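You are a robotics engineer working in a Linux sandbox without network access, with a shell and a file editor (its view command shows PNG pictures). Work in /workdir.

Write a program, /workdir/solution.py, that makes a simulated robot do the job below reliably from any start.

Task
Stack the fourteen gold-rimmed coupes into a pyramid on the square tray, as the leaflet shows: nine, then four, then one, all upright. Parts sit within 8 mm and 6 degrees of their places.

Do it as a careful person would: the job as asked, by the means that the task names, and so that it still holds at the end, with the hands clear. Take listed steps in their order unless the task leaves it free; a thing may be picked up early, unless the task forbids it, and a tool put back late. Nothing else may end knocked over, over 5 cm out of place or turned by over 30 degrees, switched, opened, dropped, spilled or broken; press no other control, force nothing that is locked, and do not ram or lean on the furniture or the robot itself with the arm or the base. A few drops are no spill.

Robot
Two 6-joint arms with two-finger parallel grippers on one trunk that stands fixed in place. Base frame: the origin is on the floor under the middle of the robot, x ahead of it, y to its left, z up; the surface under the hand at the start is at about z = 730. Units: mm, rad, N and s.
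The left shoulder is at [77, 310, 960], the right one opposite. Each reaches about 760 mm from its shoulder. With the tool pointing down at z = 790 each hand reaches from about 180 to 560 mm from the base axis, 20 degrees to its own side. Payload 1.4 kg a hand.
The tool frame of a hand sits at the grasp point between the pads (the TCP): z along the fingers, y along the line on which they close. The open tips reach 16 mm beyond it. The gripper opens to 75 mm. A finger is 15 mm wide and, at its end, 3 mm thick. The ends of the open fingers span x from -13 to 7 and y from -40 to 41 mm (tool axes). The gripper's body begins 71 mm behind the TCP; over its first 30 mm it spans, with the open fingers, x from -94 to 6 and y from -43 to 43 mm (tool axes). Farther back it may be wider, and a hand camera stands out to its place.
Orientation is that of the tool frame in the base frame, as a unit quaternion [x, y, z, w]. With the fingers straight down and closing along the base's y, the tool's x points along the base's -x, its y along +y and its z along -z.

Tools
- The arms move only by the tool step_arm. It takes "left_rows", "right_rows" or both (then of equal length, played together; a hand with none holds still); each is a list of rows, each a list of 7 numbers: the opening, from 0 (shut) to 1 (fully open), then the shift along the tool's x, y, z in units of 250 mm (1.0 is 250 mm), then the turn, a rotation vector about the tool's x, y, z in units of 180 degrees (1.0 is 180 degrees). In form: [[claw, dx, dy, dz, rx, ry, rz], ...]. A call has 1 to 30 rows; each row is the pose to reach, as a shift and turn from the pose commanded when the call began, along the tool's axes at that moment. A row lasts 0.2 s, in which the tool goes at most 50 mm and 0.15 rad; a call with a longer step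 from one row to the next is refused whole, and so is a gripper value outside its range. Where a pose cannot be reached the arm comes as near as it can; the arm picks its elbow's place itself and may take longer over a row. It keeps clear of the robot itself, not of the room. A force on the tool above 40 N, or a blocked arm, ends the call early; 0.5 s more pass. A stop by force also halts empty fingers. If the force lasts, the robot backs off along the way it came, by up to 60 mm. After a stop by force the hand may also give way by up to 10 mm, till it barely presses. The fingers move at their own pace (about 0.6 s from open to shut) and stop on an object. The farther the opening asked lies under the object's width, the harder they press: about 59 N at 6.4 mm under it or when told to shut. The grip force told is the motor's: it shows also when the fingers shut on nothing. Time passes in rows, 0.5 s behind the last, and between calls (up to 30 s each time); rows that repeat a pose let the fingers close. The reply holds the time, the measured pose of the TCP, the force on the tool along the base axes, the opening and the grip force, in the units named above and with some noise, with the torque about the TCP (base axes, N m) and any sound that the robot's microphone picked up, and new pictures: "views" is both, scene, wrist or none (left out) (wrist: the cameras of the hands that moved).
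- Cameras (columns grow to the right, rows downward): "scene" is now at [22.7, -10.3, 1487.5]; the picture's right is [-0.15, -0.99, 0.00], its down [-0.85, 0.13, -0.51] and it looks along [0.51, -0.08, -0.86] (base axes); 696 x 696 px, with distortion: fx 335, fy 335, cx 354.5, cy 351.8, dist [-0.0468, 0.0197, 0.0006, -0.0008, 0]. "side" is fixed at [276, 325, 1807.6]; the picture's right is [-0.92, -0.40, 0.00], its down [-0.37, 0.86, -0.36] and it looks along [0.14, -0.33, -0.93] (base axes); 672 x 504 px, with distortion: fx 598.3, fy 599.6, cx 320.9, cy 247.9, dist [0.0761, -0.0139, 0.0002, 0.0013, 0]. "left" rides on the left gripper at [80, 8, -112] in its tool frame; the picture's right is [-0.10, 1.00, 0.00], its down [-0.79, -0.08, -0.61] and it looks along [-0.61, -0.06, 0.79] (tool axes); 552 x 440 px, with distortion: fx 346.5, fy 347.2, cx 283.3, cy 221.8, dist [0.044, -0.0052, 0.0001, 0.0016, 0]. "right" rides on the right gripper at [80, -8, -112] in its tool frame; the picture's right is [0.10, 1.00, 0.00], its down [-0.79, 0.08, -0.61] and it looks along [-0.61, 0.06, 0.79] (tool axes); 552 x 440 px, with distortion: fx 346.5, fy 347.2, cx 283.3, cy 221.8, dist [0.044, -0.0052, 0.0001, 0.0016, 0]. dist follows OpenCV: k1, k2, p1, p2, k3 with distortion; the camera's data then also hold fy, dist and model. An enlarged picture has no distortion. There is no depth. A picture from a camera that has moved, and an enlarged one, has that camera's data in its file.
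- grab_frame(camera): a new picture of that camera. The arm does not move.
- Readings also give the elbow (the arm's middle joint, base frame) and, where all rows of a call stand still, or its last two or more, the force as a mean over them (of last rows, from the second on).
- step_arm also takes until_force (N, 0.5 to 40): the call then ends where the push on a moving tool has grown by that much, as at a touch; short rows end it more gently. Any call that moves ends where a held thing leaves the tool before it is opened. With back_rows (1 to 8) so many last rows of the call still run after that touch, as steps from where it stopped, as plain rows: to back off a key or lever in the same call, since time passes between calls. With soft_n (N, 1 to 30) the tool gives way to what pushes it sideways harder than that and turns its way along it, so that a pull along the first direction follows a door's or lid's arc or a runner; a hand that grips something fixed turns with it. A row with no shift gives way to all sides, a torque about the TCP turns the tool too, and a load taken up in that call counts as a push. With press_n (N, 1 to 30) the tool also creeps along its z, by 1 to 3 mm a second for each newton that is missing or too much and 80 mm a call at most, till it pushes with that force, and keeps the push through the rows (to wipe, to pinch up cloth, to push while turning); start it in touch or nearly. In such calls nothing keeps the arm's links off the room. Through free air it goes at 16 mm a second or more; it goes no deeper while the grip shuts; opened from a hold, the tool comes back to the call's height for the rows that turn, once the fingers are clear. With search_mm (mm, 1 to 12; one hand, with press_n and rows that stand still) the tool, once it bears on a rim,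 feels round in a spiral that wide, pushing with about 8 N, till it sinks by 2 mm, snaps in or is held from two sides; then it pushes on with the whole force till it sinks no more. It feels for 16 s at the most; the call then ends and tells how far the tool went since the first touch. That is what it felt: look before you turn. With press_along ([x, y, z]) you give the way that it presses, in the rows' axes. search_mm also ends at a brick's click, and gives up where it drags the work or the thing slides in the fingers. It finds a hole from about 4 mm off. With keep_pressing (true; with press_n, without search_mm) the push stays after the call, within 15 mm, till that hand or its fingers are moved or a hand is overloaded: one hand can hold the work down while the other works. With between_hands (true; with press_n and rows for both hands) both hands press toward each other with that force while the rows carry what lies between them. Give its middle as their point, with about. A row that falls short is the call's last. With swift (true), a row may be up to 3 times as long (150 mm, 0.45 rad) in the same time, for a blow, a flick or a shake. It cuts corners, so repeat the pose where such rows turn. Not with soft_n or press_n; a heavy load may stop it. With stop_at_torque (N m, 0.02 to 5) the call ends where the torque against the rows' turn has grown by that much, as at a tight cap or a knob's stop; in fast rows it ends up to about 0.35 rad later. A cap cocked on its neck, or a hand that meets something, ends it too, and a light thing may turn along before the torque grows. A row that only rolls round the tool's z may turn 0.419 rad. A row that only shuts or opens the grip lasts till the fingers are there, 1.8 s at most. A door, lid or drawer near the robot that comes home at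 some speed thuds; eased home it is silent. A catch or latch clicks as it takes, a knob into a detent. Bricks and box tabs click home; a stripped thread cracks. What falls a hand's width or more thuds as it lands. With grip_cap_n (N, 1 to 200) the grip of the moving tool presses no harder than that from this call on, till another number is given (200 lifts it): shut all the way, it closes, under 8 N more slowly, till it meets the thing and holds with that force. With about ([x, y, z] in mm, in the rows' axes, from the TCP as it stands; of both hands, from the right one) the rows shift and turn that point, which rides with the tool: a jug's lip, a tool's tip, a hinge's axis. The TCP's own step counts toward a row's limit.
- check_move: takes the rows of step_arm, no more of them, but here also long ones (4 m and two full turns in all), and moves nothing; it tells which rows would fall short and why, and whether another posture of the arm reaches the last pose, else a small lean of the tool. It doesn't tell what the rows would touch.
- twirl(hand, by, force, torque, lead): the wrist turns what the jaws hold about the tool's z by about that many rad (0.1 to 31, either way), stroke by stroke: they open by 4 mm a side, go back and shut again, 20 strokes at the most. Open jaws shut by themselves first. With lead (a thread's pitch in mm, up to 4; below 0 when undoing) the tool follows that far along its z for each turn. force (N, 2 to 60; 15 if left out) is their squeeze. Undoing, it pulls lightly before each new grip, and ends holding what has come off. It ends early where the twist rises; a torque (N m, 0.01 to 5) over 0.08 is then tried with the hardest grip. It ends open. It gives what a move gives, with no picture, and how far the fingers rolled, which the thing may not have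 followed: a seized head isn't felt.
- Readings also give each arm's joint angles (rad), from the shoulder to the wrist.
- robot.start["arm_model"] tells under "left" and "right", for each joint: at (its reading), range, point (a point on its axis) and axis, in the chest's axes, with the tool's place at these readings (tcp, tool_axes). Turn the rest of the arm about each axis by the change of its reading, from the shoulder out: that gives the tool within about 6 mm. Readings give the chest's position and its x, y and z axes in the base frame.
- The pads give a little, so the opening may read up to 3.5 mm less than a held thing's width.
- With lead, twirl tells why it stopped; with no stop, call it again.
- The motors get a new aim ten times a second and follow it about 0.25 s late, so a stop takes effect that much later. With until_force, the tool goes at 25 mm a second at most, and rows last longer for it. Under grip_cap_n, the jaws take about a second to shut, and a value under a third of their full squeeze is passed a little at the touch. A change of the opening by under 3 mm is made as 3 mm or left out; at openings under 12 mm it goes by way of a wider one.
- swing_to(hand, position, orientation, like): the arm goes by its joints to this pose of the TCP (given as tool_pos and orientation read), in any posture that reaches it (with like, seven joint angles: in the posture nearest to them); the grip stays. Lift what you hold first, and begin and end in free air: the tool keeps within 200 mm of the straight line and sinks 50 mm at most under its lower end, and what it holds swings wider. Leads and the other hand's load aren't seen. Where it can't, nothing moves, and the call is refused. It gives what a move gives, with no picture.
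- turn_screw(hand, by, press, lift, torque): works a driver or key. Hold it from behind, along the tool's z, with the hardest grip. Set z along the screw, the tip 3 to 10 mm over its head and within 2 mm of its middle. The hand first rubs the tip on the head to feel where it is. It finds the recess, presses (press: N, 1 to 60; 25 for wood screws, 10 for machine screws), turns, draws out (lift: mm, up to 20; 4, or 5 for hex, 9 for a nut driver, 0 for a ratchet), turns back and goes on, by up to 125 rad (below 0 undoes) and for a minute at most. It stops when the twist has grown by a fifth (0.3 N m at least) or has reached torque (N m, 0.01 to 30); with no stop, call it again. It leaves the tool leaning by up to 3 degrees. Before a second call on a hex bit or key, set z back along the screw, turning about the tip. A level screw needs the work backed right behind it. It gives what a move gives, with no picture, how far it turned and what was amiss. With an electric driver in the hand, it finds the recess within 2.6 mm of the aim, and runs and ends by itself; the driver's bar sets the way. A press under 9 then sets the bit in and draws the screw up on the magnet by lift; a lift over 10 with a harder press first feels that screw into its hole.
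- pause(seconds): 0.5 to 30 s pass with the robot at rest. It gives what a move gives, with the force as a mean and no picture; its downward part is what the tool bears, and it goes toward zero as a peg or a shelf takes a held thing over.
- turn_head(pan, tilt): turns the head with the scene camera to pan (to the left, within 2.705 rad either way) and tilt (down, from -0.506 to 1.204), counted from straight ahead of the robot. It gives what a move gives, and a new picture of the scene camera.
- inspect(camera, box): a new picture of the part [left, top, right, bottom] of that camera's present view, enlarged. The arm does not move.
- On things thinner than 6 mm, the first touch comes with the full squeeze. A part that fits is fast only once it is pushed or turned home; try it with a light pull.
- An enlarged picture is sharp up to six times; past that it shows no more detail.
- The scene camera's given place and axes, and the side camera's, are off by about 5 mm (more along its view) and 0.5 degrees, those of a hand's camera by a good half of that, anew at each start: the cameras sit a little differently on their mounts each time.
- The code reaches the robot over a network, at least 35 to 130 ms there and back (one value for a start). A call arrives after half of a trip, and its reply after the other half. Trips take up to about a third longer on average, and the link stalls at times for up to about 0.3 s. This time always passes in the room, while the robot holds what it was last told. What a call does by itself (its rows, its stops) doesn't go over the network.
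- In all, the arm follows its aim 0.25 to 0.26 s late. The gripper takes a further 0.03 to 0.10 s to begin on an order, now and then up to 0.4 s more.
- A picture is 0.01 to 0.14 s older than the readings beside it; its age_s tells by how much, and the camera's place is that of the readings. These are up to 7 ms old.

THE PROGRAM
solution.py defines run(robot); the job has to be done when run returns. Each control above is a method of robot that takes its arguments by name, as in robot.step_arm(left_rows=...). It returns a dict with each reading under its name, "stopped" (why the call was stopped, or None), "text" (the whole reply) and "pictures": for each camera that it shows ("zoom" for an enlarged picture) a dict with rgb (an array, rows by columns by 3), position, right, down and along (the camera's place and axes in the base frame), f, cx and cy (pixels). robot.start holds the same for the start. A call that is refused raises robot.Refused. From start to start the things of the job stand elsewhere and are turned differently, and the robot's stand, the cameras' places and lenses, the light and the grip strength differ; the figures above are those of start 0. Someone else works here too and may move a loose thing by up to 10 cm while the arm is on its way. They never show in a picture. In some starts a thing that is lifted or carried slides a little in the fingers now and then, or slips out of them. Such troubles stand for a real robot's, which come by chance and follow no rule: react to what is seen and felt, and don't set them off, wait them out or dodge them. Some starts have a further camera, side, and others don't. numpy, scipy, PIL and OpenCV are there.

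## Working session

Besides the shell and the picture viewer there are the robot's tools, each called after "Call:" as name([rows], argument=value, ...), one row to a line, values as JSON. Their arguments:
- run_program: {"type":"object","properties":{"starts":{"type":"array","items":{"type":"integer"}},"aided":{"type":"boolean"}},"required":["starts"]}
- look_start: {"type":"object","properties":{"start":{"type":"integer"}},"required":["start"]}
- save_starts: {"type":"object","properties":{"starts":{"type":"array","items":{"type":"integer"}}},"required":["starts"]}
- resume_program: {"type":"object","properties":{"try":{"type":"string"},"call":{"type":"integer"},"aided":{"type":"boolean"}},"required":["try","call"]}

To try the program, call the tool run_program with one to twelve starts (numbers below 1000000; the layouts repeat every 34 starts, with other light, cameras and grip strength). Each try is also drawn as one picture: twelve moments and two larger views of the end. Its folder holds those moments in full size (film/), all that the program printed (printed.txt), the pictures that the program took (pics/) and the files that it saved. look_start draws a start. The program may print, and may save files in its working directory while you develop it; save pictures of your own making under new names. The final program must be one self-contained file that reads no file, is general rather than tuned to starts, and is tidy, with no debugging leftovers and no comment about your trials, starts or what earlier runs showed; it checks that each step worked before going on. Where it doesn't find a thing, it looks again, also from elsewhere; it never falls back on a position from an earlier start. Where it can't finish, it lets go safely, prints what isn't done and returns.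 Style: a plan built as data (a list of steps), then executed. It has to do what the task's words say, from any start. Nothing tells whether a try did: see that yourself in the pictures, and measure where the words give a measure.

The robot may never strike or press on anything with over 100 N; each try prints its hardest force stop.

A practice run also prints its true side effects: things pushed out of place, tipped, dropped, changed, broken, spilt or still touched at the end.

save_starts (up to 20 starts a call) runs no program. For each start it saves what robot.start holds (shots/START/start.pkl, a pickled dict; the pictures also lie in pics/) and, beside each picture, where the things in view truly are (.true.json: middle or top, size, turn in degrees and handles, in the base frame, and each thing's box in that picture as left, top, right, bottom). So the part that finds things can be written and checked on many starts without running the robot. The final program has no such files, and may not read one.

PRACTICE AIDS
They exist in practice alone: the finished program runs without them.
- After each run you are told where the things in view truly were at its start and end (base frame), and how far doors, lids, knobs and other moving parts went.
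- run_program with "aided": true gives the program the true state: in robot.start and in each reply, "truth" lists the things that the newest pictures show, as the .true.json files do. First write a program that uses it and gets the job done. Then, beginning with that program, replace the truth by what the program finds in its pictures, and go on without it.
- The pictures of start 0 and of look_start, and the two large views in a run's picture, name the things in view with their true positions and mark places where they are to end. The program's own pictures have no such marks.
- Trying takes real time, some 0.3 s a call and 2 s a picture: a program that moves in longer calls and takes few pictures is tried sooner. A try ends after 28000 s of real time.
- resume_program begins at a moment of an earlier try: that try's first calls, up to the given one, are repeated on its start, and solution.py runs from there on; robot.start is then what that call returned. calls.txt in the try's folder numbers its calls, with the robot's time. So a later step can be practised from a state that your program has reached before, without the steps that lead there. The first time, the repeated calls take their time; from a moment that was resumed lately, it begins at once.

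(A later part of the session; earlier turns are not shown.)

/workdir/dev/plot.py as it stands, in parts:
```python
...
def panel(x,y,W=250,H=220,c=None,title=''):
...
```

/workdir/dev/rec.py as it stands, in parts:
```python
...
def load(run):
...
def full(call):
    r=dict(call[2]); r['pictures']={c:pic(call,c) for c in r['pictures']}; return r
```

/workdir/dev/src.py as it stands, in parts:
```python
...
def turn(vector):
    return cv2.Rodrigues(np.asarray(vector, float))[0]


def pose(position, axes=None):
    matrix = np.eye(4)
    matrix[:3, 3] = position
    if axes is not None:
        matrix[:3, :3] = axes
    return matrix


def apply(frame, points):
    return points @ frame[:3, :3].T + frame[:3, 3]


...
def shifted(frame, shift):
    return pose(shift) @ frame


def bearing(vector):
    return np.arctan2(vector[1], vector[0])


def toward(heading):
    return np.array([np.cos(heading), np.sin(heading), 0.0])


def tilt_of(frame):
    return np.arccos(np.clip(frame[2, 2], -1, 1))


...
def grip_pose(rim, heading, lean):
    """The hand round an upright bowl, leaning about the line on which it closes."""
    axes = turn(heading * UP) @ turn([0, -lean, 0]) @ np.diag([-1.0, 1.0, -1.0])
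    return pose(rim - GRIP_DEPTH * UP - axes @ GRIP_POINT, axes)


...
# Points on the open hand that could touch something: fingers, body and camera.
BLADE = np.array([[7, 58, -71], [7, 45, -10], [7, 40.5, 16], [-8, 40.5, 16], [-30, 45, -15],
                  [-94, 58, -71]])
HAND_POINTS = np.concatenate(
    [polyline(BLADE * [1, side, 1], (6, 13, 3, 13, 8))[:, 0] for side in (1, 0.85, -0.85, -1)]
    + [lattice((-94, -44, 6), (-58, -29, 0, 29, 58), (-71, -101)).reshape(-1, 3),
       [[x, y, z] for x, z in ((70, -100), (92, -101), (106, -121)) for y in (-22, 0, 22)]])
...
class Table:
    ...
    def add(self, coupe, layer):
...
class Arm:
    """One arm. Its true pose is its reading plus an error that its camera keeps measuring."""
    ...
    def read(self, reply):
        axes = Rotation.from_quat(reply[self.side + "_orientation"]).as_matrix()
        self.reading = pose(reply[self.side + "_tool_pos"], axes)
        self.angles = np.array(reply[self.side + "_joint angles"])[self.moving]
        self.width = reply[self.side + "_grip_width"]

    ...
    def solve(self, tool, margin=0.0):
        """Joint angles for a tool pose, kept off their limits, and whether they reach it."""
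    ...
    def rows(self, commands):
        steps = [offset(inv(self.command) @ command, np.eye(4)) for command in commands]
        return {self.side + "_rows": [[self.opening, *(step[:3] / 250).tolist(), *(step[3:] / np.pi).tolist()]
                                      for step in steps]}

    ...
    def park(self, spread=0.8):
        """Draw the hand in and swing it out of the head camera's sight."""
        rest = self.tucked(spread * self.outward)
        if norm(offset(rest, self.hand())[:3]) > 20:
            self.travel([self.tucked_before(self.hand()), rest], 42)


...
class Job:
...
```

View /workdir/dev/o.png

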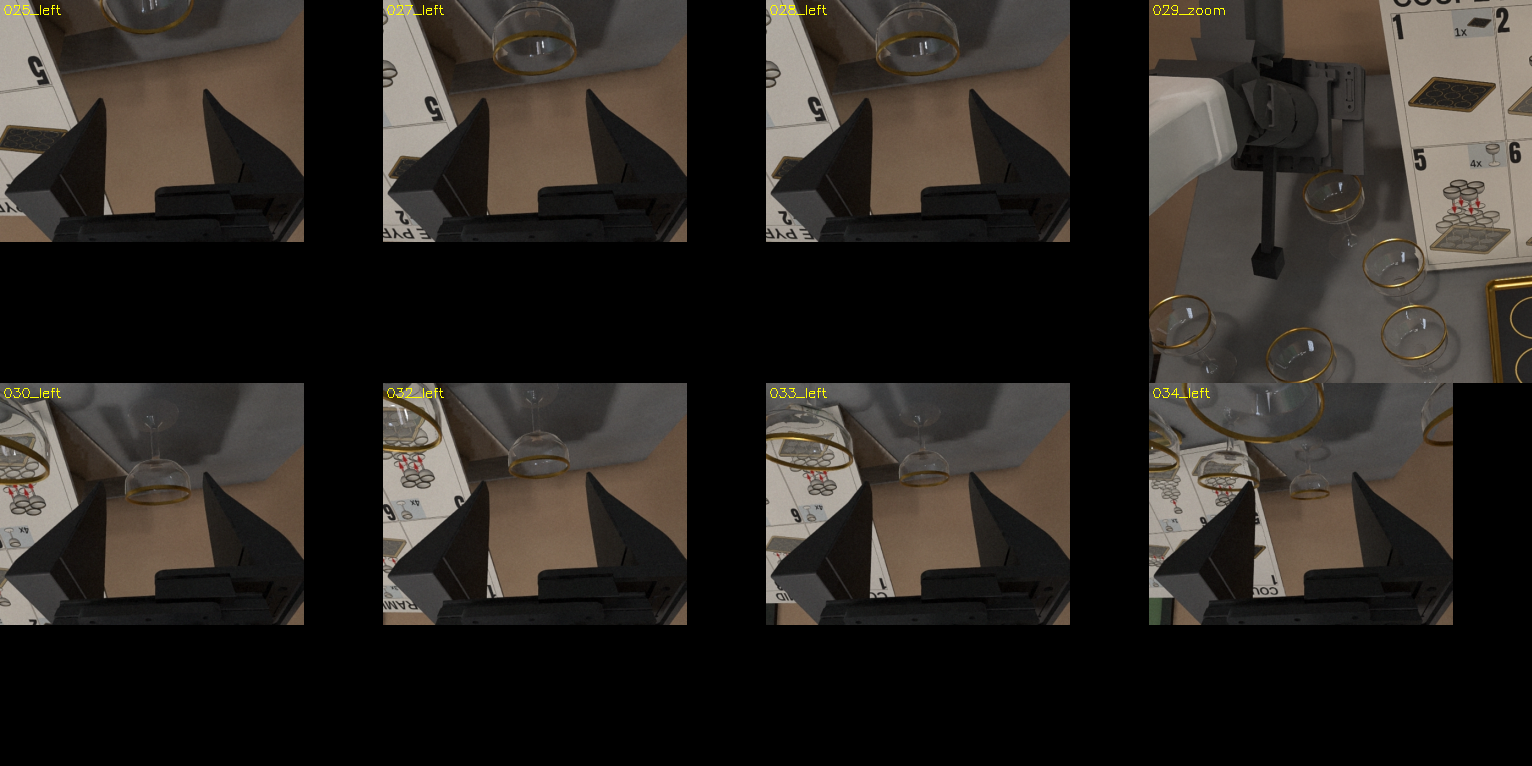

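```bash
cd /workdir && cat > dev/chk.py <<'E'
import sys; sys.path.insert(0,'dev'); from rec import *; from src import *
import re
calls=load(sys.argv[1])
class R: start=full(calls[0])
arms={s:Arm(R,s) for s in('left','right')}
seen=set()
for n,(name,k,r) in enumerate(calls):
    if name=='step_arm':
        for a in arms.values(): a.read(r)
    if name=='check_move':
        side=list(k)[0][:-5]; a=arms[side]; P=[a.reading@pose(np.array(w[1:4])*250,turn(np.array(w[4:])*np.pi)) for w in k[side+'_rows']]
        def f(h):
            d=h[:3,3]-a.shoulder; return f'r{norm(d[:2]):.0f} az{np.degrees(bearing(d)):.0f} z{h[2,3]:.0f} L{180-np.degrees(tilt_of(h)):.0f} sw{np.degrees(bearing(-h[:3,0])-bearing(d)):.0f}'
        m=re.search(r'\(row (\d+): (.*?); short by ([\d.]+)',r['text'])
        t=(side[0],f(P[2]),'ok' if not m else (f'{m[1]}/{len(P)}',f(P[int(m[1])-1]),m[2][-12:],round(float(m[3]))))
        key=(side,int(norm(P[2][:2,3])/10),round((180-np.degrees(tilt_of(P[2])))/5),m and m[1])
        if key not in seen and (m or norm((P[2][:3,3]-a.shoulder)[:2])<290): print(n,*t)
        seen.add(key)
E
python3 dev/chk.py runs/008_start19; python3 dev/chk.py runs/008_start2
```

```text
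34 r r194 az25 z795 L23 sw27 ok
43 r r226 az47 z794 L22 sw1 ('3/8', 'r226 az47 z794 L22 sw1', "robot's body", 27)
44 r r227 az47 z793 L27 sw1 ('3/8', 'r227 az47 z793 L27 sw1', "robot's body", 33)
45 r r228 az47 z792 L32 sw1 ('3/8', 'r228 az47 z792 L32 sw1', "robot's body", 38)
46 r r229 az47 z791 L37 sw1 ('3/8', 'r229 az47 z791 L37 sw1', "robot's body", 42)
65 l r266 az-32 z803 L29 sw-6 ok
112 l r197 az-15 z803 L29 sw23 ('2/8', 'r197 az-15 z856 L29 sw23', "robot's body", 54)
113 l r197 az-15 z804 L34 sw23 ('2/8', 'r197 az-15 z857 L34 sw23', "robot's body", 64)
114 l r196 az-15 z802 L24 sw23 ('2/8', 'r196 az-15 z855 L24 sw23', "robot's body", 37)
115 l r197 az-15 z805 L39 sw23 ('2/8', 'r197 az-15 z858 L39 sw23', "robot's body", 69)
116 l r196 az-15 z801 L19 sw19 ok
132 l r186 az17 z804 L29 sw24 ('2/10', 'r186 az17 z856 L29 sw24', "robot's body", 61)
133 l r186 az16 z805 L33 sw24 ('2/10', 'r186 az16 z857 L33 sw24', "robot's body", 68)
134 l r186 az16 z805 L38 sw24 ('2/10', 'r186 az16 z858 L38 sw24', "robot's body", 73)
135 l r185 az17 z803 L24 sw21 ('2/10', 'r186 az17 z855 L24 sw20', "robot's body", 52)
136 l r185 az17 z802 L19 sw20 ('2/10', 'r185 az17 z854 L19 sw20', "robot's body", 39)
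157 r r229 az45 z793 L28 sw3 ('3/8', 'r229 az45 z793 L28 sw3', "robot's body", 32)
158 r r228 az45 z794 L23 sw3 ('3/8', 'r228 az45 z794 L23 sw3', "robot's body", 26)
159 r r230 az45 z792 L33 sw3 ('3/8', 'r230 az45 z792 L33 sw3', "robot's body", 37)
160 r r231 az45 z791 L38 sw3 ('3/8', 'r231 az45 z791 L38 sw3', "robot's body", 42)
189 l r183 az18 z801 L14 sw14 ('2/8', 'r183 az18 z853 L14 sw14', "robot's body", 26)
242 r r227 az46 z794 L17 sw3 ('3/8', 'r227 az46 z794 L17 sw3', "robot's body", 21)
243 r r232 az46 z788 L41 sw3 ('3/8', 'r232 az46 z788 L41 sw3', "robot's body", 50)
244 r r226 az46 z795 L12 sw3 ('3/8', 'r226 az46 z795 L12 sw3', "robot's body", 13)
245 r r177 az-8 z797 L9 sw31 ok
32 r r223 az24 z802 L28 sw-5 ('3/9', 'r223 az24 z802 L28 sw-5', "robot's body", 4)
33 r r224 az24 z803 L33 sw-5 ('3/9', 'r224 az24 z803 L33 sw-5', "robot's body", 15)
34 r r224 az24 z803 L38 sw-5 ('2/9', 'r223 az24 z857 L38 sw-5', "robot's body", 57)
35 r r224 az24 z804 L43 sw4 ('2/9', 'r223 az24 z858 L43 sw4', "robot's body", 66)
36 r r224 az23 z804 L47 sw21 ('3/9', 'r224 az23 z804 L47 sw21', "robot's body", 46)
55 l r233 az-36 z796 L24 sw4 ('3/8', 'r233 az-36 z796 L24 sw4', "robot's body", 3)
56 l r234 az-36 z796 L29 sw4 ('3/8', 'r234 az-36 z796 L29 sw4', "robot's body", 16)
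57 l r235 az-36 z795 L34 sw4 ('3/8', 'r235 az-36 z795 L34 sw4', "robot's body", 27)
58 l r236 az-36 z795 L39 sw4 ('3/8', 'r236 az-36 z795 L39 sw4', "robot's body", 39)
59 l r227 az3 z796 L24 sw3 ok
83 r r226 az23 z806 L43 sw4 ('2/8', 'r225 az23 z860 L43 sw4', "robot's body", 66)
106 l r232 az-35 z798 L19 sw3 ok
147 r r222 az23 z802 L23 sw-4 ok
216 r r226 az-8 z803 L27 sw-2 ('3/8', 'r226 az-8 z803 L27 sw-2', "robot's body", 4)
217 r r227 az-8 z804 L32 sw-3 ('3/8', 'r227 az-8 z804 L32 sw-3', "robot's body", 16)
218 r r227 az-8 z805 L37 sw-3 ('3/8', 'r227 az-8 z805 L37 sw-3', "robot's body", 27)
219 r r226 az-8 z802 L22 sw-2 ok
```

```bash
cd /workdir && cat dev/src.py > solution.py && cat >> solution.py <<'E'

def run(robot):
    import re, pickle
    job = Job(robot); out=[]
    rng=np.random.default_rng(int(robot.start['left_tool_pos'][0]*10))
    for arm in job.arms.values():
        arm.park(0.0)
        for _ in range(230):
            az,z,lean,swing=np.radians(rng.uniform(-40,65))*-arm.outward,rng.choice([790,805,825,850,880,930]),np.radians(rng.uniform(0,40)),np.radians(rng.uniform(-75,75))
            P=[grip_pose(np.r_[(arm.shoulder + r*toward(az))[:2], zz+12], az+swing, lean) for r,zz in ((380,1000),(380,z),(140,z))]
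            if not arm.solve(P[0])[1]: continue
            t=robot.check_move(**arm.rows(P))['text']
            m=re.search(r'\(row (\d+): (.*?); short by ([\d.]+)',t)
            out.append((arm.side,az,z,lean,swing,m and (int(m[1]),m[2],float(m[3])),P[2],arm.shoulder))
        arm.park()
    pickle.dump(out,open('out.pkl','wb'))
E
```

```text
(no output)
```

Call:
run_program(starts=[19,2], aided=true)

```text
start 19: the program ran to its end; ended at 53 s after 445 calls; force stops 0; side effects: none; picture: runs/010_start19/film.png
truly, at the start (base frame, mm): square drip tray middle [421.0, -24.0, 737.0], turned -81.0 degrees; gold-rimmed coupe middle [291.0, 166.0, 774.0], turned -75.0 degrees; gold-rimmed coupe middle [405.0, 185.0, 774.0], turned -93.0 degrees; gold-rimmed coupe middle [529.0, 168.0, 774.0], turned -79.0 degrees; gold-rimmed coupe middle [264.0, 256.0, 774.0], turned -82.0 degrees; gold-rimmed coupe middle [368.0, 275.0, 774.0], turned -99.0 degrees; gold-rimmed coupe middle [499.0, 302.0, 774.0], turned -85.0 degrees; gold-rimmed coupe middle [255.0, 361.0, 774.0], turned -109.0 degrees; gold-rimmed coupe middle [245.0, -215.0, 774.0], turned -106.0 degrees; gold-rimmed coupe middle [351.0, -217.0, 774.0], turned -91.0 degrees; gold-rimmed coupe middle [506.0, -213.0, 774.0], turned -96.0 degrees; gold-rimmed coupe middle [246.0, -329.0, 774.0], turned -95.0 degrees; gold-rimmed coupe middle [361.0, -296.0, 774.0], turned -91.0 degrees; gold-rimmed coupe middle [539.0, -314.0, 774.0], turned -71.0 degrees; gold-rimmed coupe middle [458.0, -430.0, 774.0], turned -123.0 degrees; leaflet middle [711.0, 33.0, 863.0], turned -93.0 degrees
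truly, at the end (base frame, mm): square drip tray middle [421.0, -24.0, 737.0], turned -81.0 degrees; gold-rimmed coupe middle [291.0, 166.0, 774.0], turned -75.0 degrees; gold-rimmed coupe middle [405.0, 185.0, 774.0], turned -93.0 degrees; gold-rimmed coupe middle [529.0, 168.0, 774.0], turned -79.0 degrees; gold-rimmed coupe middle [264.0, 256.0, 774.0], turned -82.0 degrees; gold-rimmed coupe middle [368.0, 275.0, 774.0], turned -99.0 degrees; gold-rimmed coupe middle [499.0, 302.0, 774.0], turned -85.0 degrees; gold-rimmed coupe middle [255.0, 361.0, 774.0], turned -109.0 degrees; gold-rimmed coupe middle [245.0, -215.0, 774.0], turned -106.0 degrees; gold-rimmed coupe middle [351.0, -217.0, 774.0], turned -91.0 degrees; gold-rimmed coupe middle [506.0, -213.0, 774.0], turned -96.0 degrees; gold-rimmed coupe middle [246.0, -329.0, 774.0], turned -95.0 degrees; gold-rimmed coupe middle [361.0, -296.0, 774.0], turned -91.0 degrees; gold-rimmed coupe middle [539.0, -314.0, 774.0], turned -71.0 degrees; gold-rimmed coupe middle [458.0, -430.0, 774.0], turned -123.0 degrees; riser tube middle [470.0, -640.0, 825.0], turned -90.0 degrees

start 2: the program ran to its end; ended at 49 s after 435 calls; force stops 0; side effects: none; picture: runs/010_start2/film.png
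truly, at the start (base frame, mm): square drip tray middle [380.0, -24.0, 737.0], turned -98.0 degrees; gold-rimmed coupe middle [260.0, 159.0, 774.0], turned -94.0 degrees; gold-rimmed coupe middle [404.0, 190.0, 774.0], turned -88.0 degrees; gold-rimmed coupe middle [501.0, 181.0, 774.0], turned -86.0 degrees; gold-rimmed coupe middle [300.0, 316.0, 774.0], turned -97.0 degrees; gold-rimmed coupe middle [395.0, 278.0, 774.0], turned -95.0 degrees; gold-rimmed coupe middle [502.0, 295.0, 774.0], turned -54.0 degrees; gold-rimmed coupe middle [463.0, 398.0, 774.0], turned -87.0 degrees; gold-rimmed coupe middle [280.0, -215.0, 774.0], turned -80.0 degrees; gold-rimmed coupe middle [387.0, -208.0, 774.0], turned -89.0 degrees; gold-rimmed coupe middle [474.0, -219.0, 774.0], turned -90.0 degrees; gold-rimmed coupe middle [294.0, -335.0, 774.0], turned -88.0 degrees; gold-rimmed coupe middle [376.0, -304.0, 774.0], turned -95.0 degrees; gold-rimmed coupe middle [491.0, -318.0, 774.0], turned -120.0 degrees; gold-rimmed coupe middle [431.0, -424.0, 774.0], turned -99.0 degrees; leaflet middle [712.0, -59.0, 863.0], turned -107.0 degrees
truly, at the end (base frame, mm): square drip tray middle [380.0, -24.0, 737.0], turned -98.0 degrees; gold-rimmed coupe middle [260.0, 159.0, 774.0], turned -94.0 degrees; gold-rimmed coupe middle [404.0, 190.0, 774.0], turned -88.0 degrees; gold-rimmed coupe middle [501.0, 181.0, 774.0], turned -86.0 degrees; gold-rimmed coupe middle [300.0, 316.0, 774.0], turned -97.0 degrees; gold-rimmed coupe middle [395.0, 278.0, 774.0], turned -95.0 degrees; gold-rimmed coupe middle [502.0, 295.0, 774.0], turned -54.0 degrees; gold-rimmed coupe middle [463.0, 398.0, 774.0], turned -87.0 degrees; gold-rimmed coupe middle [280.0, -215.0, 774.0], turned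 -80.0 degrees; gold-rimmed coupe middle [387.0, -208.0, 774.0], turned -89.0 degrees; gold-rimmed coupe middle [474.0, -219.0, 774.0], turned -90.0 degrees; gold-rimmed coupe middle [294.0, -335.0, 774.0], turned -88.0 degrees; gold-rimmed coupe middle [376.0, -304.0, 774.0], turned -95.0 degrees; gold-rimmed coupe middle [491.0, -318.0, 774.0], turned -120.0 degrees; gold-rimmed coupe middle [431.0, -424.0, 774.0], turned -99.0 degrees; riser tube middle [470.0, -640.0, 825.0], turned -90.0 degrees
```

```bash
cd /workdir && cat > dev/t11.py <<'E'
import sys,pickle; sys.path.insert(0,'dev'); from src import *; from plot import panel
D=sum([pickle.load(open(f'runs/010_start{s}/out.pkl','rb')) for s in(19,2)],[])
print(Counter((d[5][0],d[5][1]) if d[5] else None for d in D), D[0][7],D[-1][7])
C=[];T=[]
for side,az,z,lean,swing,m,P,sh in D:
    if m and m[0]==3 and 'body' in m[1]:
        h=shifted(P,m[2]*toward(az)); sg=np.sign(sh[1]); c=apply(h,np.array([87,8*sg,-120.]))*[1,sg,1]; C.append(c); T.append(h[:3,3]*[1,sg,1])
C=np.array(C);T=np.array(T); col=[(int(255*(1-t)),0,int(255*t)) for t in np.clip((C[:,2]-830)/180,0,1)]
cv2.imwrite('dev/o.png',np.hstack([panel(C[:,1],C[:,0],450,400,col,'cam y,x'),panel(C[:,0],C[:,2],400,400,col,'cam x,z'),panel(T[:,1],T[:,0],450,400,col,'tcp y,x')]))
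E
python3 dev/t11.py
```

```text
Counter({(3, "the arm would meet the robot's body"): 609, None: 191, (1, 'the arm would meet the other arm'): 32, (2, 'the arm would meet the other arm'): 31, (2, "the arm would meet the robot's body"): 9}) [ 60.22  299.876 919.2  ] [  59.88  -299.924  919.   ]
```

View /workdir/dev/o.png

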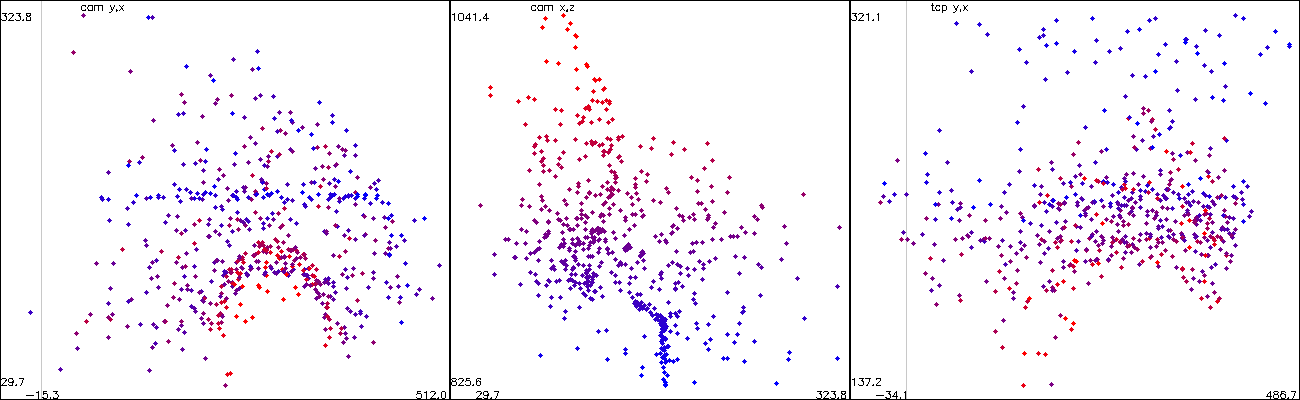

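```bash
cd /workdir && cat > dev/t12.py <<'E'
import sys,pickle; sys.path.insert(0,'dev'); from src import *; from plot import panel
np.set_printoptions(precision=2,suppress=True,linewidth=200)
D=sum([pickle.load(open(f'runs/010_start{s}/out.pkl','rb')) for s in(19,2)],[])
class R: start=pickle.load(open('shots/19/start.pkl','rb'))
arms={s:Arm(R,s) for s in('left','right')}
print(arms['left'].limits.T)
X=[]
for side,az,z,lean,swing,m,P,sh in D:
    if m and m[0]==3 and 'body' in m[1]:
        h=shifted(P,m[2]*toward(az)); sg=np.sign(sh[1]); c=apply(h,np.array([87,8*sg,-120.]))
        box=np.hypot(max(c[0]-160,0),max(c[2]-855,0)); cyl=norm((c-sh)[:2])
        if box>30 and cyl>92:
            q,ok=arms[side].solve(h); w=apply(h,np.array([-44,0,-130.]))
            X.append([h[0,3],h[2,3],norm((h[:3,3]-sh)[:2]),np.degrees(lean),np.degrees(az)*-sg,np.degrees(swing)*-sg,*q,norm((w-sh)[:2]),w[0],w[2],np.degrees(az+swing)*-sg])
X=np.array(X);print(len(X)); col=[(int(255*(1-t)),0,int(255*t)) for t in np.clip((X[:,1]-790)/80,0,1)]
cv2.imwrite('dev/o.png',np.hstack([panel(X[:,a],X[:,b],330,330,col,t) for a,b,t in((0,1,'x,z'),(8,9,'q2,q3'),(15,0,'heading,x'),(12,14,'wrist r,z'))]))
E
python3 dev/t12.py
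```

```text
[[-2.58 -1.54  0.03 -1.54  0.03 -2.06]
 [ 3.02  2.06  3.05  1.54  3.11  2.06]]
284
```

View /workdir/dev/o.png

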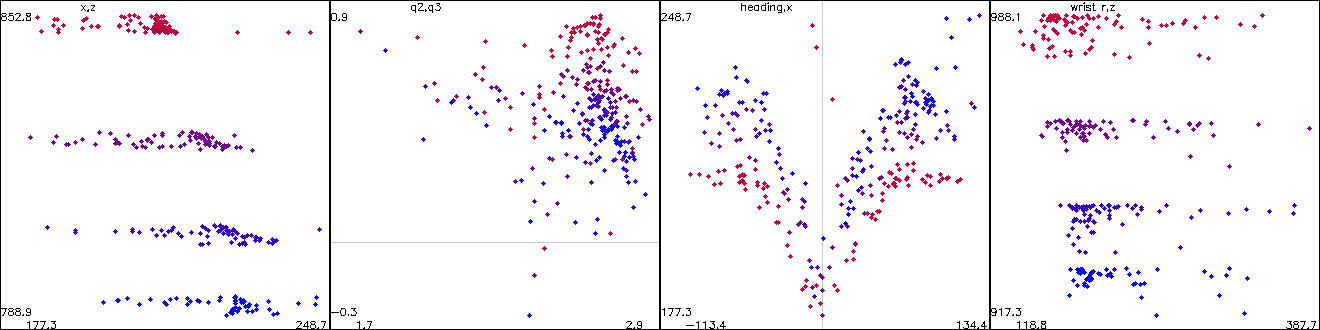

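```bash
cd /workdir && python3 - <<'E'
s=open('dev/src.py').read()
s=s.replace('''BLADE = np.array([[7, 58, -71], [7, 45, -10], [7, 40.5, 16], [-8, 40.5, 16], [-30, 45, -15],
                  [-94, 58, -71]])''','''BLADE = np.array([[7, 70, -71], [7, 45, -10], [7, 40.5, 16], [-8, 40.5, 16], [-30, 45, -15],
                  [-94, 70, -71]])''')
open('dev/src.py','w').write(s)
E
cat > dev/t13.py <<'E'
import sys,pickle; sys.path.insert(0,'dev'); from src import *
np.set_printoptions(precision=1,suppress=True,linewidth=200)
D=sum([pickle.load(open(f'runs/010_start{s}/out.pkl','rb')) for s in(19,2)],[])
H=[];S=[]
for side,az,z,lean,swing,m,P,sh in D:
    if m and m[0]==3 and 'body' in m[1]: H.append(apply(shifted(P,m[2]*toward(az)),HAND_POINTS)); S.append(sh)
H=np.array(H);S=np.array(S); rr=norm((H-S[:,None])[...,:2],axis=-1).min(1)
res=[]
for x in range(150,185,3):
  for z in range(845,880,3):
    for r in range(50,80,3):
        c=np.minimum(np.maximum(H[...,0]-x,H[...,2]-z).min(1),rr-r); res.append((np.abs(c).clip(0,15).mean(),x,z,r,np.percentile(c,[2,10,50,80,90,95,98]),c))
res.sort(key=lambda t:t[0]); print(res[0][:5]); c=res[0][5]
E=[d for d in D if d[5] and d[5][0]==3 and 'body' in d[5][1]]
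for k in np.argsort(-c)[:60:4]:
    d=E[k]; print(d[0],np.degrees([d[1],d[3],d[4]]),d[2],'r',140+d[5][2],round(c[k]))
E
python3 dev/t13.py
```

```text
(np.float64(4.212779522533122), 162, 863, 50, array([-24.4, -10.9,  -0.1,   1.7,   3.5,   9.1,  11.7]))
left [-35.9  39.8   3.1] 930 r 231.0 19
left [ 3.4 22.   4.4] 880 r 215.0 15
left [-22.4  27.6  -1.7] 880 r 219.0 14
left [35.5 30.4 19.4] 880 r 209.0 12
right [-31.5  10.6  32.3] 790 r 167.0 11
left [-5.7 25.5 32.8] 880 r 152.0 11
left [10.8  7.   0.8] 825 r 187.0 10
left [29.6 33.6 22.7] 880 r 199.0 10
left [-22.7  38.1  31.7] 850 r 206.0 9
left [ 0.2 31.3 -4.8] 880 r 217.0 8
left [ 2.7 16.8 -5.3] 850 r 201.0 8
left [ 6.9 38.8 32.6] 850 r 176.0 7
right [53.5 31.8 -7.1] 930 r 216.0 6
right [-10.8  13.1 -21. ] 880 r 183.0 5
left [-50.5  35.6  -3. ] 880 r 222.0 4
```

```bash
cd /workdir && wc -l dev/src.py && sed -n 1,420p dev/src.py
```

```text
1063 dev/src.py
"""Stack fourteen gold-rimmed coupes into a pyramid on the square tray.

The glass is nearly invisible, so all measuring is done on gold circles of known
size: the rims of the coupes and the rings printed on the tray. The head camera
maps them; a hand camera finds its own pose in that map and the pose of the coupe
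between its fingers. Units are mm and rad; a pose is a 4 x 4 matrix.
"""

import itertools
from collections import Counter, namedtuple

import cv2
import numpy as np
from numpy.linalg import inv, norm
from scipy.sparse.csgraph import dijkstra
from scipy.spatial.transform import Rotation

Band = namedtuple("Band", "radius width height")
Fit = namedtuple("Fit", "x cov hits share")
Place = namedtuple("Place", "name layer back left")
Coupe = namedtuple("Coupe", "rim tilt")
Transfer = namedtuple("Transfer", "arm hold start way end")
Step = namedtuple("Step", "name action check subject tries")

RIM = Band(30.15, 1.6, 3.0)
RING = Band(27.33, 2.0, 0.0)
RING_PITCH = 66.0
PLACE_PITCH = 67.5
TRAY_FLOOR = 5.0
COUPE_HEIGHT = 88.0
RIM_HEIGHT = 86.5
BOWL_RADIUS = 31.0
OPEN_WIDTH = 75.0
GRIP_FORCE = 25.0
GRIP_POINT = np.array([-7.5, 0.0, -3.0])
GRIP_DEPTH = 6.0
LEANS = np.radians([25, 30, 20, 35, 15, 40, 10, 44])
HOVER = 52.0
CARRY = 36.0
EDGE = 0.008
UP = np.array([0.0, 0.0, 1.0])

PLACES = [
    Place("back row, middle", 0, 1, 0),
    Place("back row, left", 0, 1, 1),
    Place("back row, right", 0, 1, -1),
    Place("middle row, middle", 0, 0, 0),
    Place("middle row, left", 0, 0, 1),
    Place("middle row, right", 0, 0, -1),
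    Place("front row, middle", 0, -1, 0),
    Place("front row, left", 0, -1, 1),
    Place("front row, right", 0, -1, -1),
    Place("second layer, back left", 1, 0.5, 0.5),
    Place("second layer, back right", 1, 0.5, -0.5),
    Place("second layer, front left", 1, -0.5, 0.5),
    Place("second layer, front right", 1, -0.5, -0.5),
    Place("top", 2, 0, 0),
]


def note(*a, **k):
    pass


class Trouble(Exception):
    """A step did not work out."""


# ---------------------------------------------------------------- geometry

def turn(vector):
    return cv2.Rodrigues(np.asarray(vector, float))[0]


def pose(position, axes=None):
    matrix = np.eye(4)
    matrix[:3, 3] = position
    if axes is not None:
        matrix[:3, :3] = axes
    return matrix


def apply(frame, points):
    return points @ frame[:3, :3].T + frame[:3, 3]


def nudged(frame, change):
    """The frame shifted by change[:3] and turned about its origin by change[3:]."""
    return pose(frame[:3, 3] + change[:3], turn(change[3:]) @ frame[:3, :3])


def offset(frame, origin):
    """The change that nudges origin onto frame."""
    spin = Rotation.from_matrix(frame[:3, :3] @ origin[:3, :3].T).as_rotvec()
    return np.r_[frame[:3, 3] - origin[:3, 3], spin]


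def shifted(frame, shift):
    return pose(shift) @ frame


def bearing(vector):
    return np.arctan2(vector[1], vector[0])


def toward(heading):
    return np.array([np.cos(heading), np.sin(heading), 0.0])


def tilt_of(frame):
    return np.arccos(np.clip(frame[2, 2], -1, 1))


def upright(rim, heading):
    return pose(rim, turn(heading * UP))


def grip_pose(rim, heading, lean):
    """The hand round an upright bowl, leaning about the line on which it closes."""
    axes = turn(heading * UP) @ turn([0, -lean, 0]) @ np.diag([-1.0, 1.0, -1.0])
    return pose(rim - GRIP_DEPTH * UP - axes @ GRIP_POINT, axes)


def raised(frame, rise):
    return shifted(frame, rise * UP)


def between(frames, spacing):
    """Poses spread along the straight legs from one frame to the next."""
    legs = [(start, offset(end, start)) for start, end in zip(frames, frames[1:])]
    return [nudged(start, change * part) for start, change in legs
            for part in np.linspace(0, 1, 2 + int(norm(change[:3]) / spacing))]


def circle(band, centre=(0, 0, 0), count=48):
    """Points round a gold band, each with its tangent, width and height as offset points."""
    out = np.array([toward(a) for a in np.arange(count) * 2 * np.pi / count])
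    middle = np.asarray(centre) + band.radius * out
    return np.stack([middle, middle + np.cross(UP, out), middle + band.width * out,
                     middle + band.height * UP], axis=1)


def polyline(corners, counts):
    """Pairs of close points spread along a polyline."""
    return np.array([[a + t * (b - a), a + (t + 0.01) * (b - a)]
                     for a, b, n in zip(corners, corners[1:], counts)
                     for t in (np.arange(n) + 0.5) / n])


def lattice(*axes):
    return np.stack(np.meshgrid(*axes, indexing="ij"), axis=-1).astype(float)


RING_CENTRES = lattice((-1, 0, 1), (-1, 0, 1), (0,)).reshape(-1, 3) * RING_PITCH
TRAY_RINGS = np.concatenate([circle(RING, centre) for centre in RING_CENTRES])
RIM_POINTS = circle(RIM, count=72)

# An open finger as its hand's camera sees it: outer edge, tip, sloping inner edge.
FINGER = np.array([[6, 53.7, -31], [6, 45.1, -10.5], [6, 40.3, 16], [6, 37.9, 16],
                   [-7.6, 37.9, 16], [-35.8, 37.9, -25]])
FINGER_EDGES = np.concatenate([polyline((FINGER * [1, side, 1])[::side], (10, 12, 4, 3, 14)[::side])
                               for side in (1, -1)])

# Points on the open hand that could touch something: fingers, body and camera.
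BLADE = np.array([[7, 70, -71], [7, 45, -10], [7, 40.5, 16], [-8, 40.5, 16], [-30, 45, -15],
                  [-94, 70, -71]])
HAND_POINTS = np.concatenate(
    [polyline(BLADE * [1, side, 1], (6, 13, 3, 13, 8))[:, 0] for side in (1, 0.85, -0.85, -1)]
    + [lattice((-94, -44, 6), (-58, -29, 0, 29, 58), (-71, -101)).reshape(-1, 3),
       [[x, y, z] for x, z in ((70, -100), (92, -101), (106, -121)) for y in (-22, 0, 22)]])


def clearance(hand, rims):
    """The least distance from the open hand to the coupes with these rims."""
    if len(rims) == 0:
        return np.inf
    gap = apply(hand, HAND_POINTS)[:, None] - np.array(rims)
    return np.maximum(norm(gap[..., :2], axis=-1) - BOWL_RADIUS, gap[..., 2] - 2).min()


# ---------------------------------------------------------------- pictures

def sample(image, pixels):
    return cv2.remap(image, pixels.astype(np.float32), None, cv2.INTER_LINEAR)


def slopes(image):
    return np.dstack([cv2.Sobel(image, -1, *order, scale=1 / 8) for order in ((1, 0), (0, 1))])


def normals(pixels):
    along = pixels[:, 1] - pixels[:, 0]
    return np.c_[-along[:, 1], along[:, 0]] / (norm(along, axis=1, keepdims=True) + 1e-9)


class View:
    """A picture with its camera, and the means to fit gold circles to it."""

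    def __init__(self, picture, correction=np.eye(4)):
        axes = np.column_stack([picture[name] for name in ("right", "down", "along")])
        self.pose = correction @ pose(picture["position"], Rotation.from_matrix(axes).as_matrix())
        self.focal = np.array([picture["f"], picture.get("fy", picture["f"])])
        self.centre = np.array([picture["cx"], picture["cy"]])
        self.dist = picture.get("dist")
        self.rgb = picture["rgb"].astype(np.float32)
        self.size = np.array(self.rgb.shape[1::-1])
        red, green, blue = cv2.split(cv2.GaussianBlur(self.rgb, (0, 0), 0.6))
        warm = (red + green) / 2
        self.gold = cv2.GaussianBlur((warm - blue) / (warm + blue + 60), (0, 0), 0.7)
        self.slope = slopes(self.gold)
        self.clear = np.pad(np.ones(np.array(self.gold.shape) - 10, np.uint8), 5)

    def local(self, points):
        return apply(inv(self.pose), points)

    def pixels(self, local):
        depth = np.maximum(local[..., 2], 1.0)
        x, y = (np.clip(local[..., k] / depth, -1.6, 1.6) for k in (0, 1))
        if self.dist is not None:
            k1, k2, p1, p2, k3 = self.dist
            r = x * x + y * y
            x, y = (x * k + 2 * p1 * x * y + p2 * (r + 2 * x * x),
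                    y * k + 2 * p2 * x * y + p1 * (r + 2 * y * y))
        return np.stack([x, y], axis=-1) * self.focal + self.centre

    def shows(self, pixels):
        return sample(self.clear, pixels[None])[0] > 0

    def hide(self, local):
        """Disregard the part of the picture that these points span."""
        cv2.fillConvexPoly(self.clear, cv2.convexHull(np.rint(self.pixels(local)).astype(np.int32)), 0)

    def thin_gold(self, size):
        shape = cv2.getStructuringElement(cv2.MORPH_ELLIPSE, (size, size))
        return cv2.morphologyEx(self.gold, cv2.MORPH_TOPHAT, shape)

    def circle_map(self, band, z, low, high, cell):
        """For each point of a level grid, how much a gold circle round it shows (0 to 1)."""
        grid = lattice(np.arange(low[0], high[0], cell), np.arange(low[1], high[1], cell), (z,))[:, :, 0]
        thin = self.thin_gold(2 * int(self.focal[0] / 300) + 5)
        flat = np.minimum(sample(thin, self.pixels(self.local(grid))) / 0.1, 1)
        n = int((band.radius + 12) / cell)
        off = np.hypot(*np.mgrid[-n:n + 1, -n:n + 1]) * cell - band.radius
        core, sides = (np.exp(-0.5 * (d / 1.5) ** 2) for d in (off, np.abs(off) - 7))
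        kernel = (core / core.sum() - sides / sides.sum()).astype(np.float32)
        return cv2.filter2D(flat, -1, kernel, borderType=cv2.BORDER_CONSTANT), grid

    def trace(self, local, reach):
        """How far across each point of a projected band the gold lies, within reach pixels."""
        spots = self.pixels(local)
        middle, normal = spots[:, 0], normals(spots)
        width = np.hypot(norm(np.einsum("nij,nj->ni", spots[:, 2:] - spots[:, :1], normal), axis=1), 2.6)
        across = np.arange(-reach - 3, reach + 3.1, 0.5)
        flanks = []
        for sign in (1, -1):
            probes = middle[:, None] + (across - sign * width[:, None] / 2)[..., None] * normal[:, None]
            flanks.append(sign * np.einsum("nkj,nj->nk", sample(self.slope, probes), normal))
        strength = np.maximum(np.minimum(*flanks) - EDGE, 0) * (np.abs(across) <= reach)
        best = across[np.argmax(strength * np.exp(-(across / reach) ** 2), axis=1)]
        edges = []
        for flank in flanks:
            edge = best
            for _ in range(4):
                weight = np.maximum(flank, 0) ** 2 * np.exp(-((across - edge[:, None]) / 1.7) ** 2) + 1e-12
                edge = weight @ across / weight.sum(axis=1)
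            edges.append(edge)
        return middle, normal, np.mean(edges, axis=0), strength.any(axis=1) & self.shows(middle)

    def fit(self, model, spread, reach=6.0, start=None):
        """Fit x so that model(x), band points in the camera's frame, lies on the gold."""
        spread = np.asarray(spread, float)
        x = np.zeros(len(spread)) if start is None else np.array(start, float)
        for radius in np.geomspace(reach, 1.5, 5):
            middle, normal, miss, found = self.trace(model(x), radius)
            effect = np.stack([np.sum((self.pixels(model(x + d / 1000)[:, 0]) - middle) * normal, axis=1)
                               for d in np.diag(spread)], axis=1) * 1000
            step = np.zeros(len(x))
            for scale in np.geomspace(radius, max(radius / 4, 0.7), 5):
                weight = found / (1 + ((miss - effect @ step) / scale) ** 2) ** 2
                info = effect.T @ (weight[:, None] * effect) + np.eye(len(x))
                step = np.linalg.solve(info, effect.T @ (weight * miss) - x / spread)
            x = x + step * spread
        hits = int(np.sum(found & (np.abs(miss - effect @ step) < 1.0)))
        return Fit(x, inv(info) * np.outer(spread, spread), hits, hits / max(self.shows(middle).sum(), 1))

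    def near_gold(self, size):
        """For each pixel, how much nearer it lies to a gold line than its surroundings do."""
        away = cv2.distanceTransform((self.thin_gold(size) < 0.06).astype(np.uint8), cv2.DIST_L2, 3)
        near = np.exp(-0.5 * (away / 2.5) ** 2)
        return near - cv2.GaussianBlur(near, (0, 0), 8)

    def likely_poses(self, guess, points, count):
        """Camera poses round a guess that lay many of the points on thin gold."""
        reach = 70
        near = np.pad(self.near_gold(11), reach)
        trials = []
        for roll, advance in itertools.product(np.radians(np.arange(-10, 11, 2)), range(-20, 21, 10)):
            camera = guess @ pose(advance * UP, turn(roll * UP))
            spots = self.pixels(apply(inv(camera), points[:, 0]))
            spots = np.rint(spots[self.shows(spots)]).astype(int)
            if len(spots) == 0:
                continue
            score = sum(near[y:y + 2 * reach + 1:2, x:x + 2 * reach + 1:2] for x, y in spots)
            shift = 2 * np.array(np.unravel_index(score.argmax(), score.shape))[::-1] - reach
            old, new = (np.r_[(spots.mean(axis=0) + s - self.centre) / self.focal, 1] for s in (0, shift))
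            swing = turn(np.cross(new, old) / norm(new) / norm(old))
            trials.append((score.max(), camera @ pose((0, 0, 0), swing)))
        return [camera for _, camera in sorted(trials, key=lambda trial: -trial[0])[:count]]


# ---------------------------------------------------------------- the table, seen from the head

class Table:
    """Where the tray and the coupes are."""

    LOW, HIGH = np.array([120.0, -660.0]), np.array([820.0, 660.0])

    def __init__(self, robot):
        self.robot = robot
        self.head = self.facing = None
        self.level = np.eye(4)
        self.tray = None
        self.ring_share = 0.8
        self.loose = []
        self.placed = {}

    def zoom(self, low, high, heights):
        """An enlarged picture of a box of space."""
        corners = lattice((low[0], high[0]), (low[1], high[1]), heights).reshape(-1, 3)
        spots = np.clip(self.head.pixels(self.head.local(corners)), 0, self.head.size - 1)
        box = [*np.floor(spots.min(axis=0)), *np.ceil(spots.max(axis=0))]
        reply = self.robot.inspect(camera="scene", box=[int(edge) for edge in box])
        return View(reply["pictures"]["zoom"], self.level)

    def find_tray(self):
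        """Search the whole picture for nine rings in a square; their pose, or None."""
        view = View(self.robot.grab_frame(camera="scene")["pictures"]["scene"], self.level)
        cell, trials = 2.0, []
        for z in range(695, 776, 20):
            rings, grid = view.circle_map(RING, z, self.LOW, self.HIGH, cell)
            for yaw in np.radians(np.arange(-45, 45, 1.5)):
                steps = np.rint(RING_CENTRES @ turn(yaw * UP).T / cell).astype(int)
                score = sum(np.roll(rings, (-i, -j), axis=(0, 1)) for i, j, _ in steps)
                trials.append((score.max(), upright(grid.reshape(-1, 3)[score.argmax()], yaw)))
        guess = max(trials, key=lambda trial: trial[0])[1]
        view = self.zoom(guess[:2, 3] - 125, guess[:2, 3] + 125, guess[2:3, 3])
        fit = view.fit(lambda x: view.local(apply(nudged(guess, x), TRAY_RINGS)),
                       [20, 20, 30, 0.03, 0.03, 0.05], reach=14)
        note('tray', fit.share, fit.x)
        return nudged(guess, fit.x) if fit.share > 0.6 * self.ring_share else None

    def face(self, pan, tilt):
        if (pan, tilt) != self.facing:
            self.head = View(self.robot.turn_head(pan=pan, tilt=tilt)["pictures"]["scene"])
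            self.facing = pan, tilt

    def view_tray(self):
        """Measure the tray in an enlarged picture, and give that. Its floor is taken as level."""
        for attempt in range(2):
            if attempt or self.tray is None:
                seen = self.find_tray()
                if seen is None:
                    return None
                if self.tray is None:
                    self.tray = upright(seen[:3, 3], bearing(seen[:, 0]))
                    self.level = self.tray @ inv(seen)
                self.tray = upright([*seen[:2, 3], self.tray[2, 3]], bearing(seen[:, 0]))
            view = self.zoom(self.tray[:2, 3] - 115, self.tray[:2, 3] + 115, (self.tray[2, 3], self.rim_level(1) + 30))
            fit = view.fit(lambda x: view.local(apply(nudged(self.tray, x), TRAY_RINGS)),
                           [5, 5, 1e-3, 1e-6, 1e-6, 0.03], reach=5)
            note('view_tray', round(fit.share, 2), fit.x[:2])
            if fit.share > 0.72 * self.ring_share:
                self.tray, self.ring_share = nudged(self.tray, fit.x), fit.share
                return view
        return None

    def rim_level(self, layer):
        """The height of a layer's rims; layer None is the bare table."""
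        return self.tray[2, 3] + RIM_HEIGHT + (-TRAY_FLOOR if layer is None else layer * COUPE_HEIGHT)

    def spot(self, place, pitch=PLACE_PITCH):
        """Where the middle of the rim belongs."""
        flat = apply(self.tray, np.array([place.back, place.left, 0]) * pitch)
        return np.r_[flat[:2], self.rim_level(place.layer)]

    @staticmethod
    def coupes_in(view, z, low, high):
        """The standing coupes that a view shows with their rims at about this height."""
        score, grid = view.circle_map(RIM, z, low - 45, high + 45, 1.0)
        peaks = (score == cv2.dilate(score, np.ones((21, 21)))) & (score > 0.2)
        found = []
        for centre in grid[peaks][np.argsort(-score[peaks])[:25]]:
            guess = pose(centre)
            fit = view.fit(lambda x: view.local(apply(nudged(guess, x), RIM_POINTS)),
                           [5, 5, 5, 0.1, 0.1, 1e-4], reach=4)
            if fit.hits > 0.55 * len(RIM_POINTS) and abs(fit.x[2]) < 15:
                found.append(Coupe(centre + fit.x[:3], norm(fit.x[3:5])))
        return found

    def on_level(self, coupe, z):
        """The coupe moved along its line of sight to the height at which it must stand."""
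        eye = (self.level @ self.head.pose)[:3, 3]
        return coupe._replace(rim=eye + (coupe.rim - eye) * (z - eye[2]) / (coupe.rim[2] - eye[2]))

    def add(self, coupe, layer):
        on_tray = np.abs(apply(inv(self.tray), coupe.rim)[:2]).max() < 100
        if abs(coupe.rim[2] - self.rim_level(layer if on_tray else None)) < 6:
            coupe = self.on_level(coupe, self.rim_level(layer if on_tray else None))
        if any(norm(coupe.rim - rim) < 30 for rim in self.rims()):
            return
        place = min(PLACES, key=lambda place: norm(self.spot(place) - coupe.rim))
        if norm(self.spot(place) - coupe.rim) < 25:
            self.placed[place] = coupe
        else:
            self.loose.append(coupe)

    def scan(self, low, high):
        z = self.rim_level(None)
        for coupe in self.coupes_in(self.zoom(low - 40, high + 40, (z,)), z, low, high):
```

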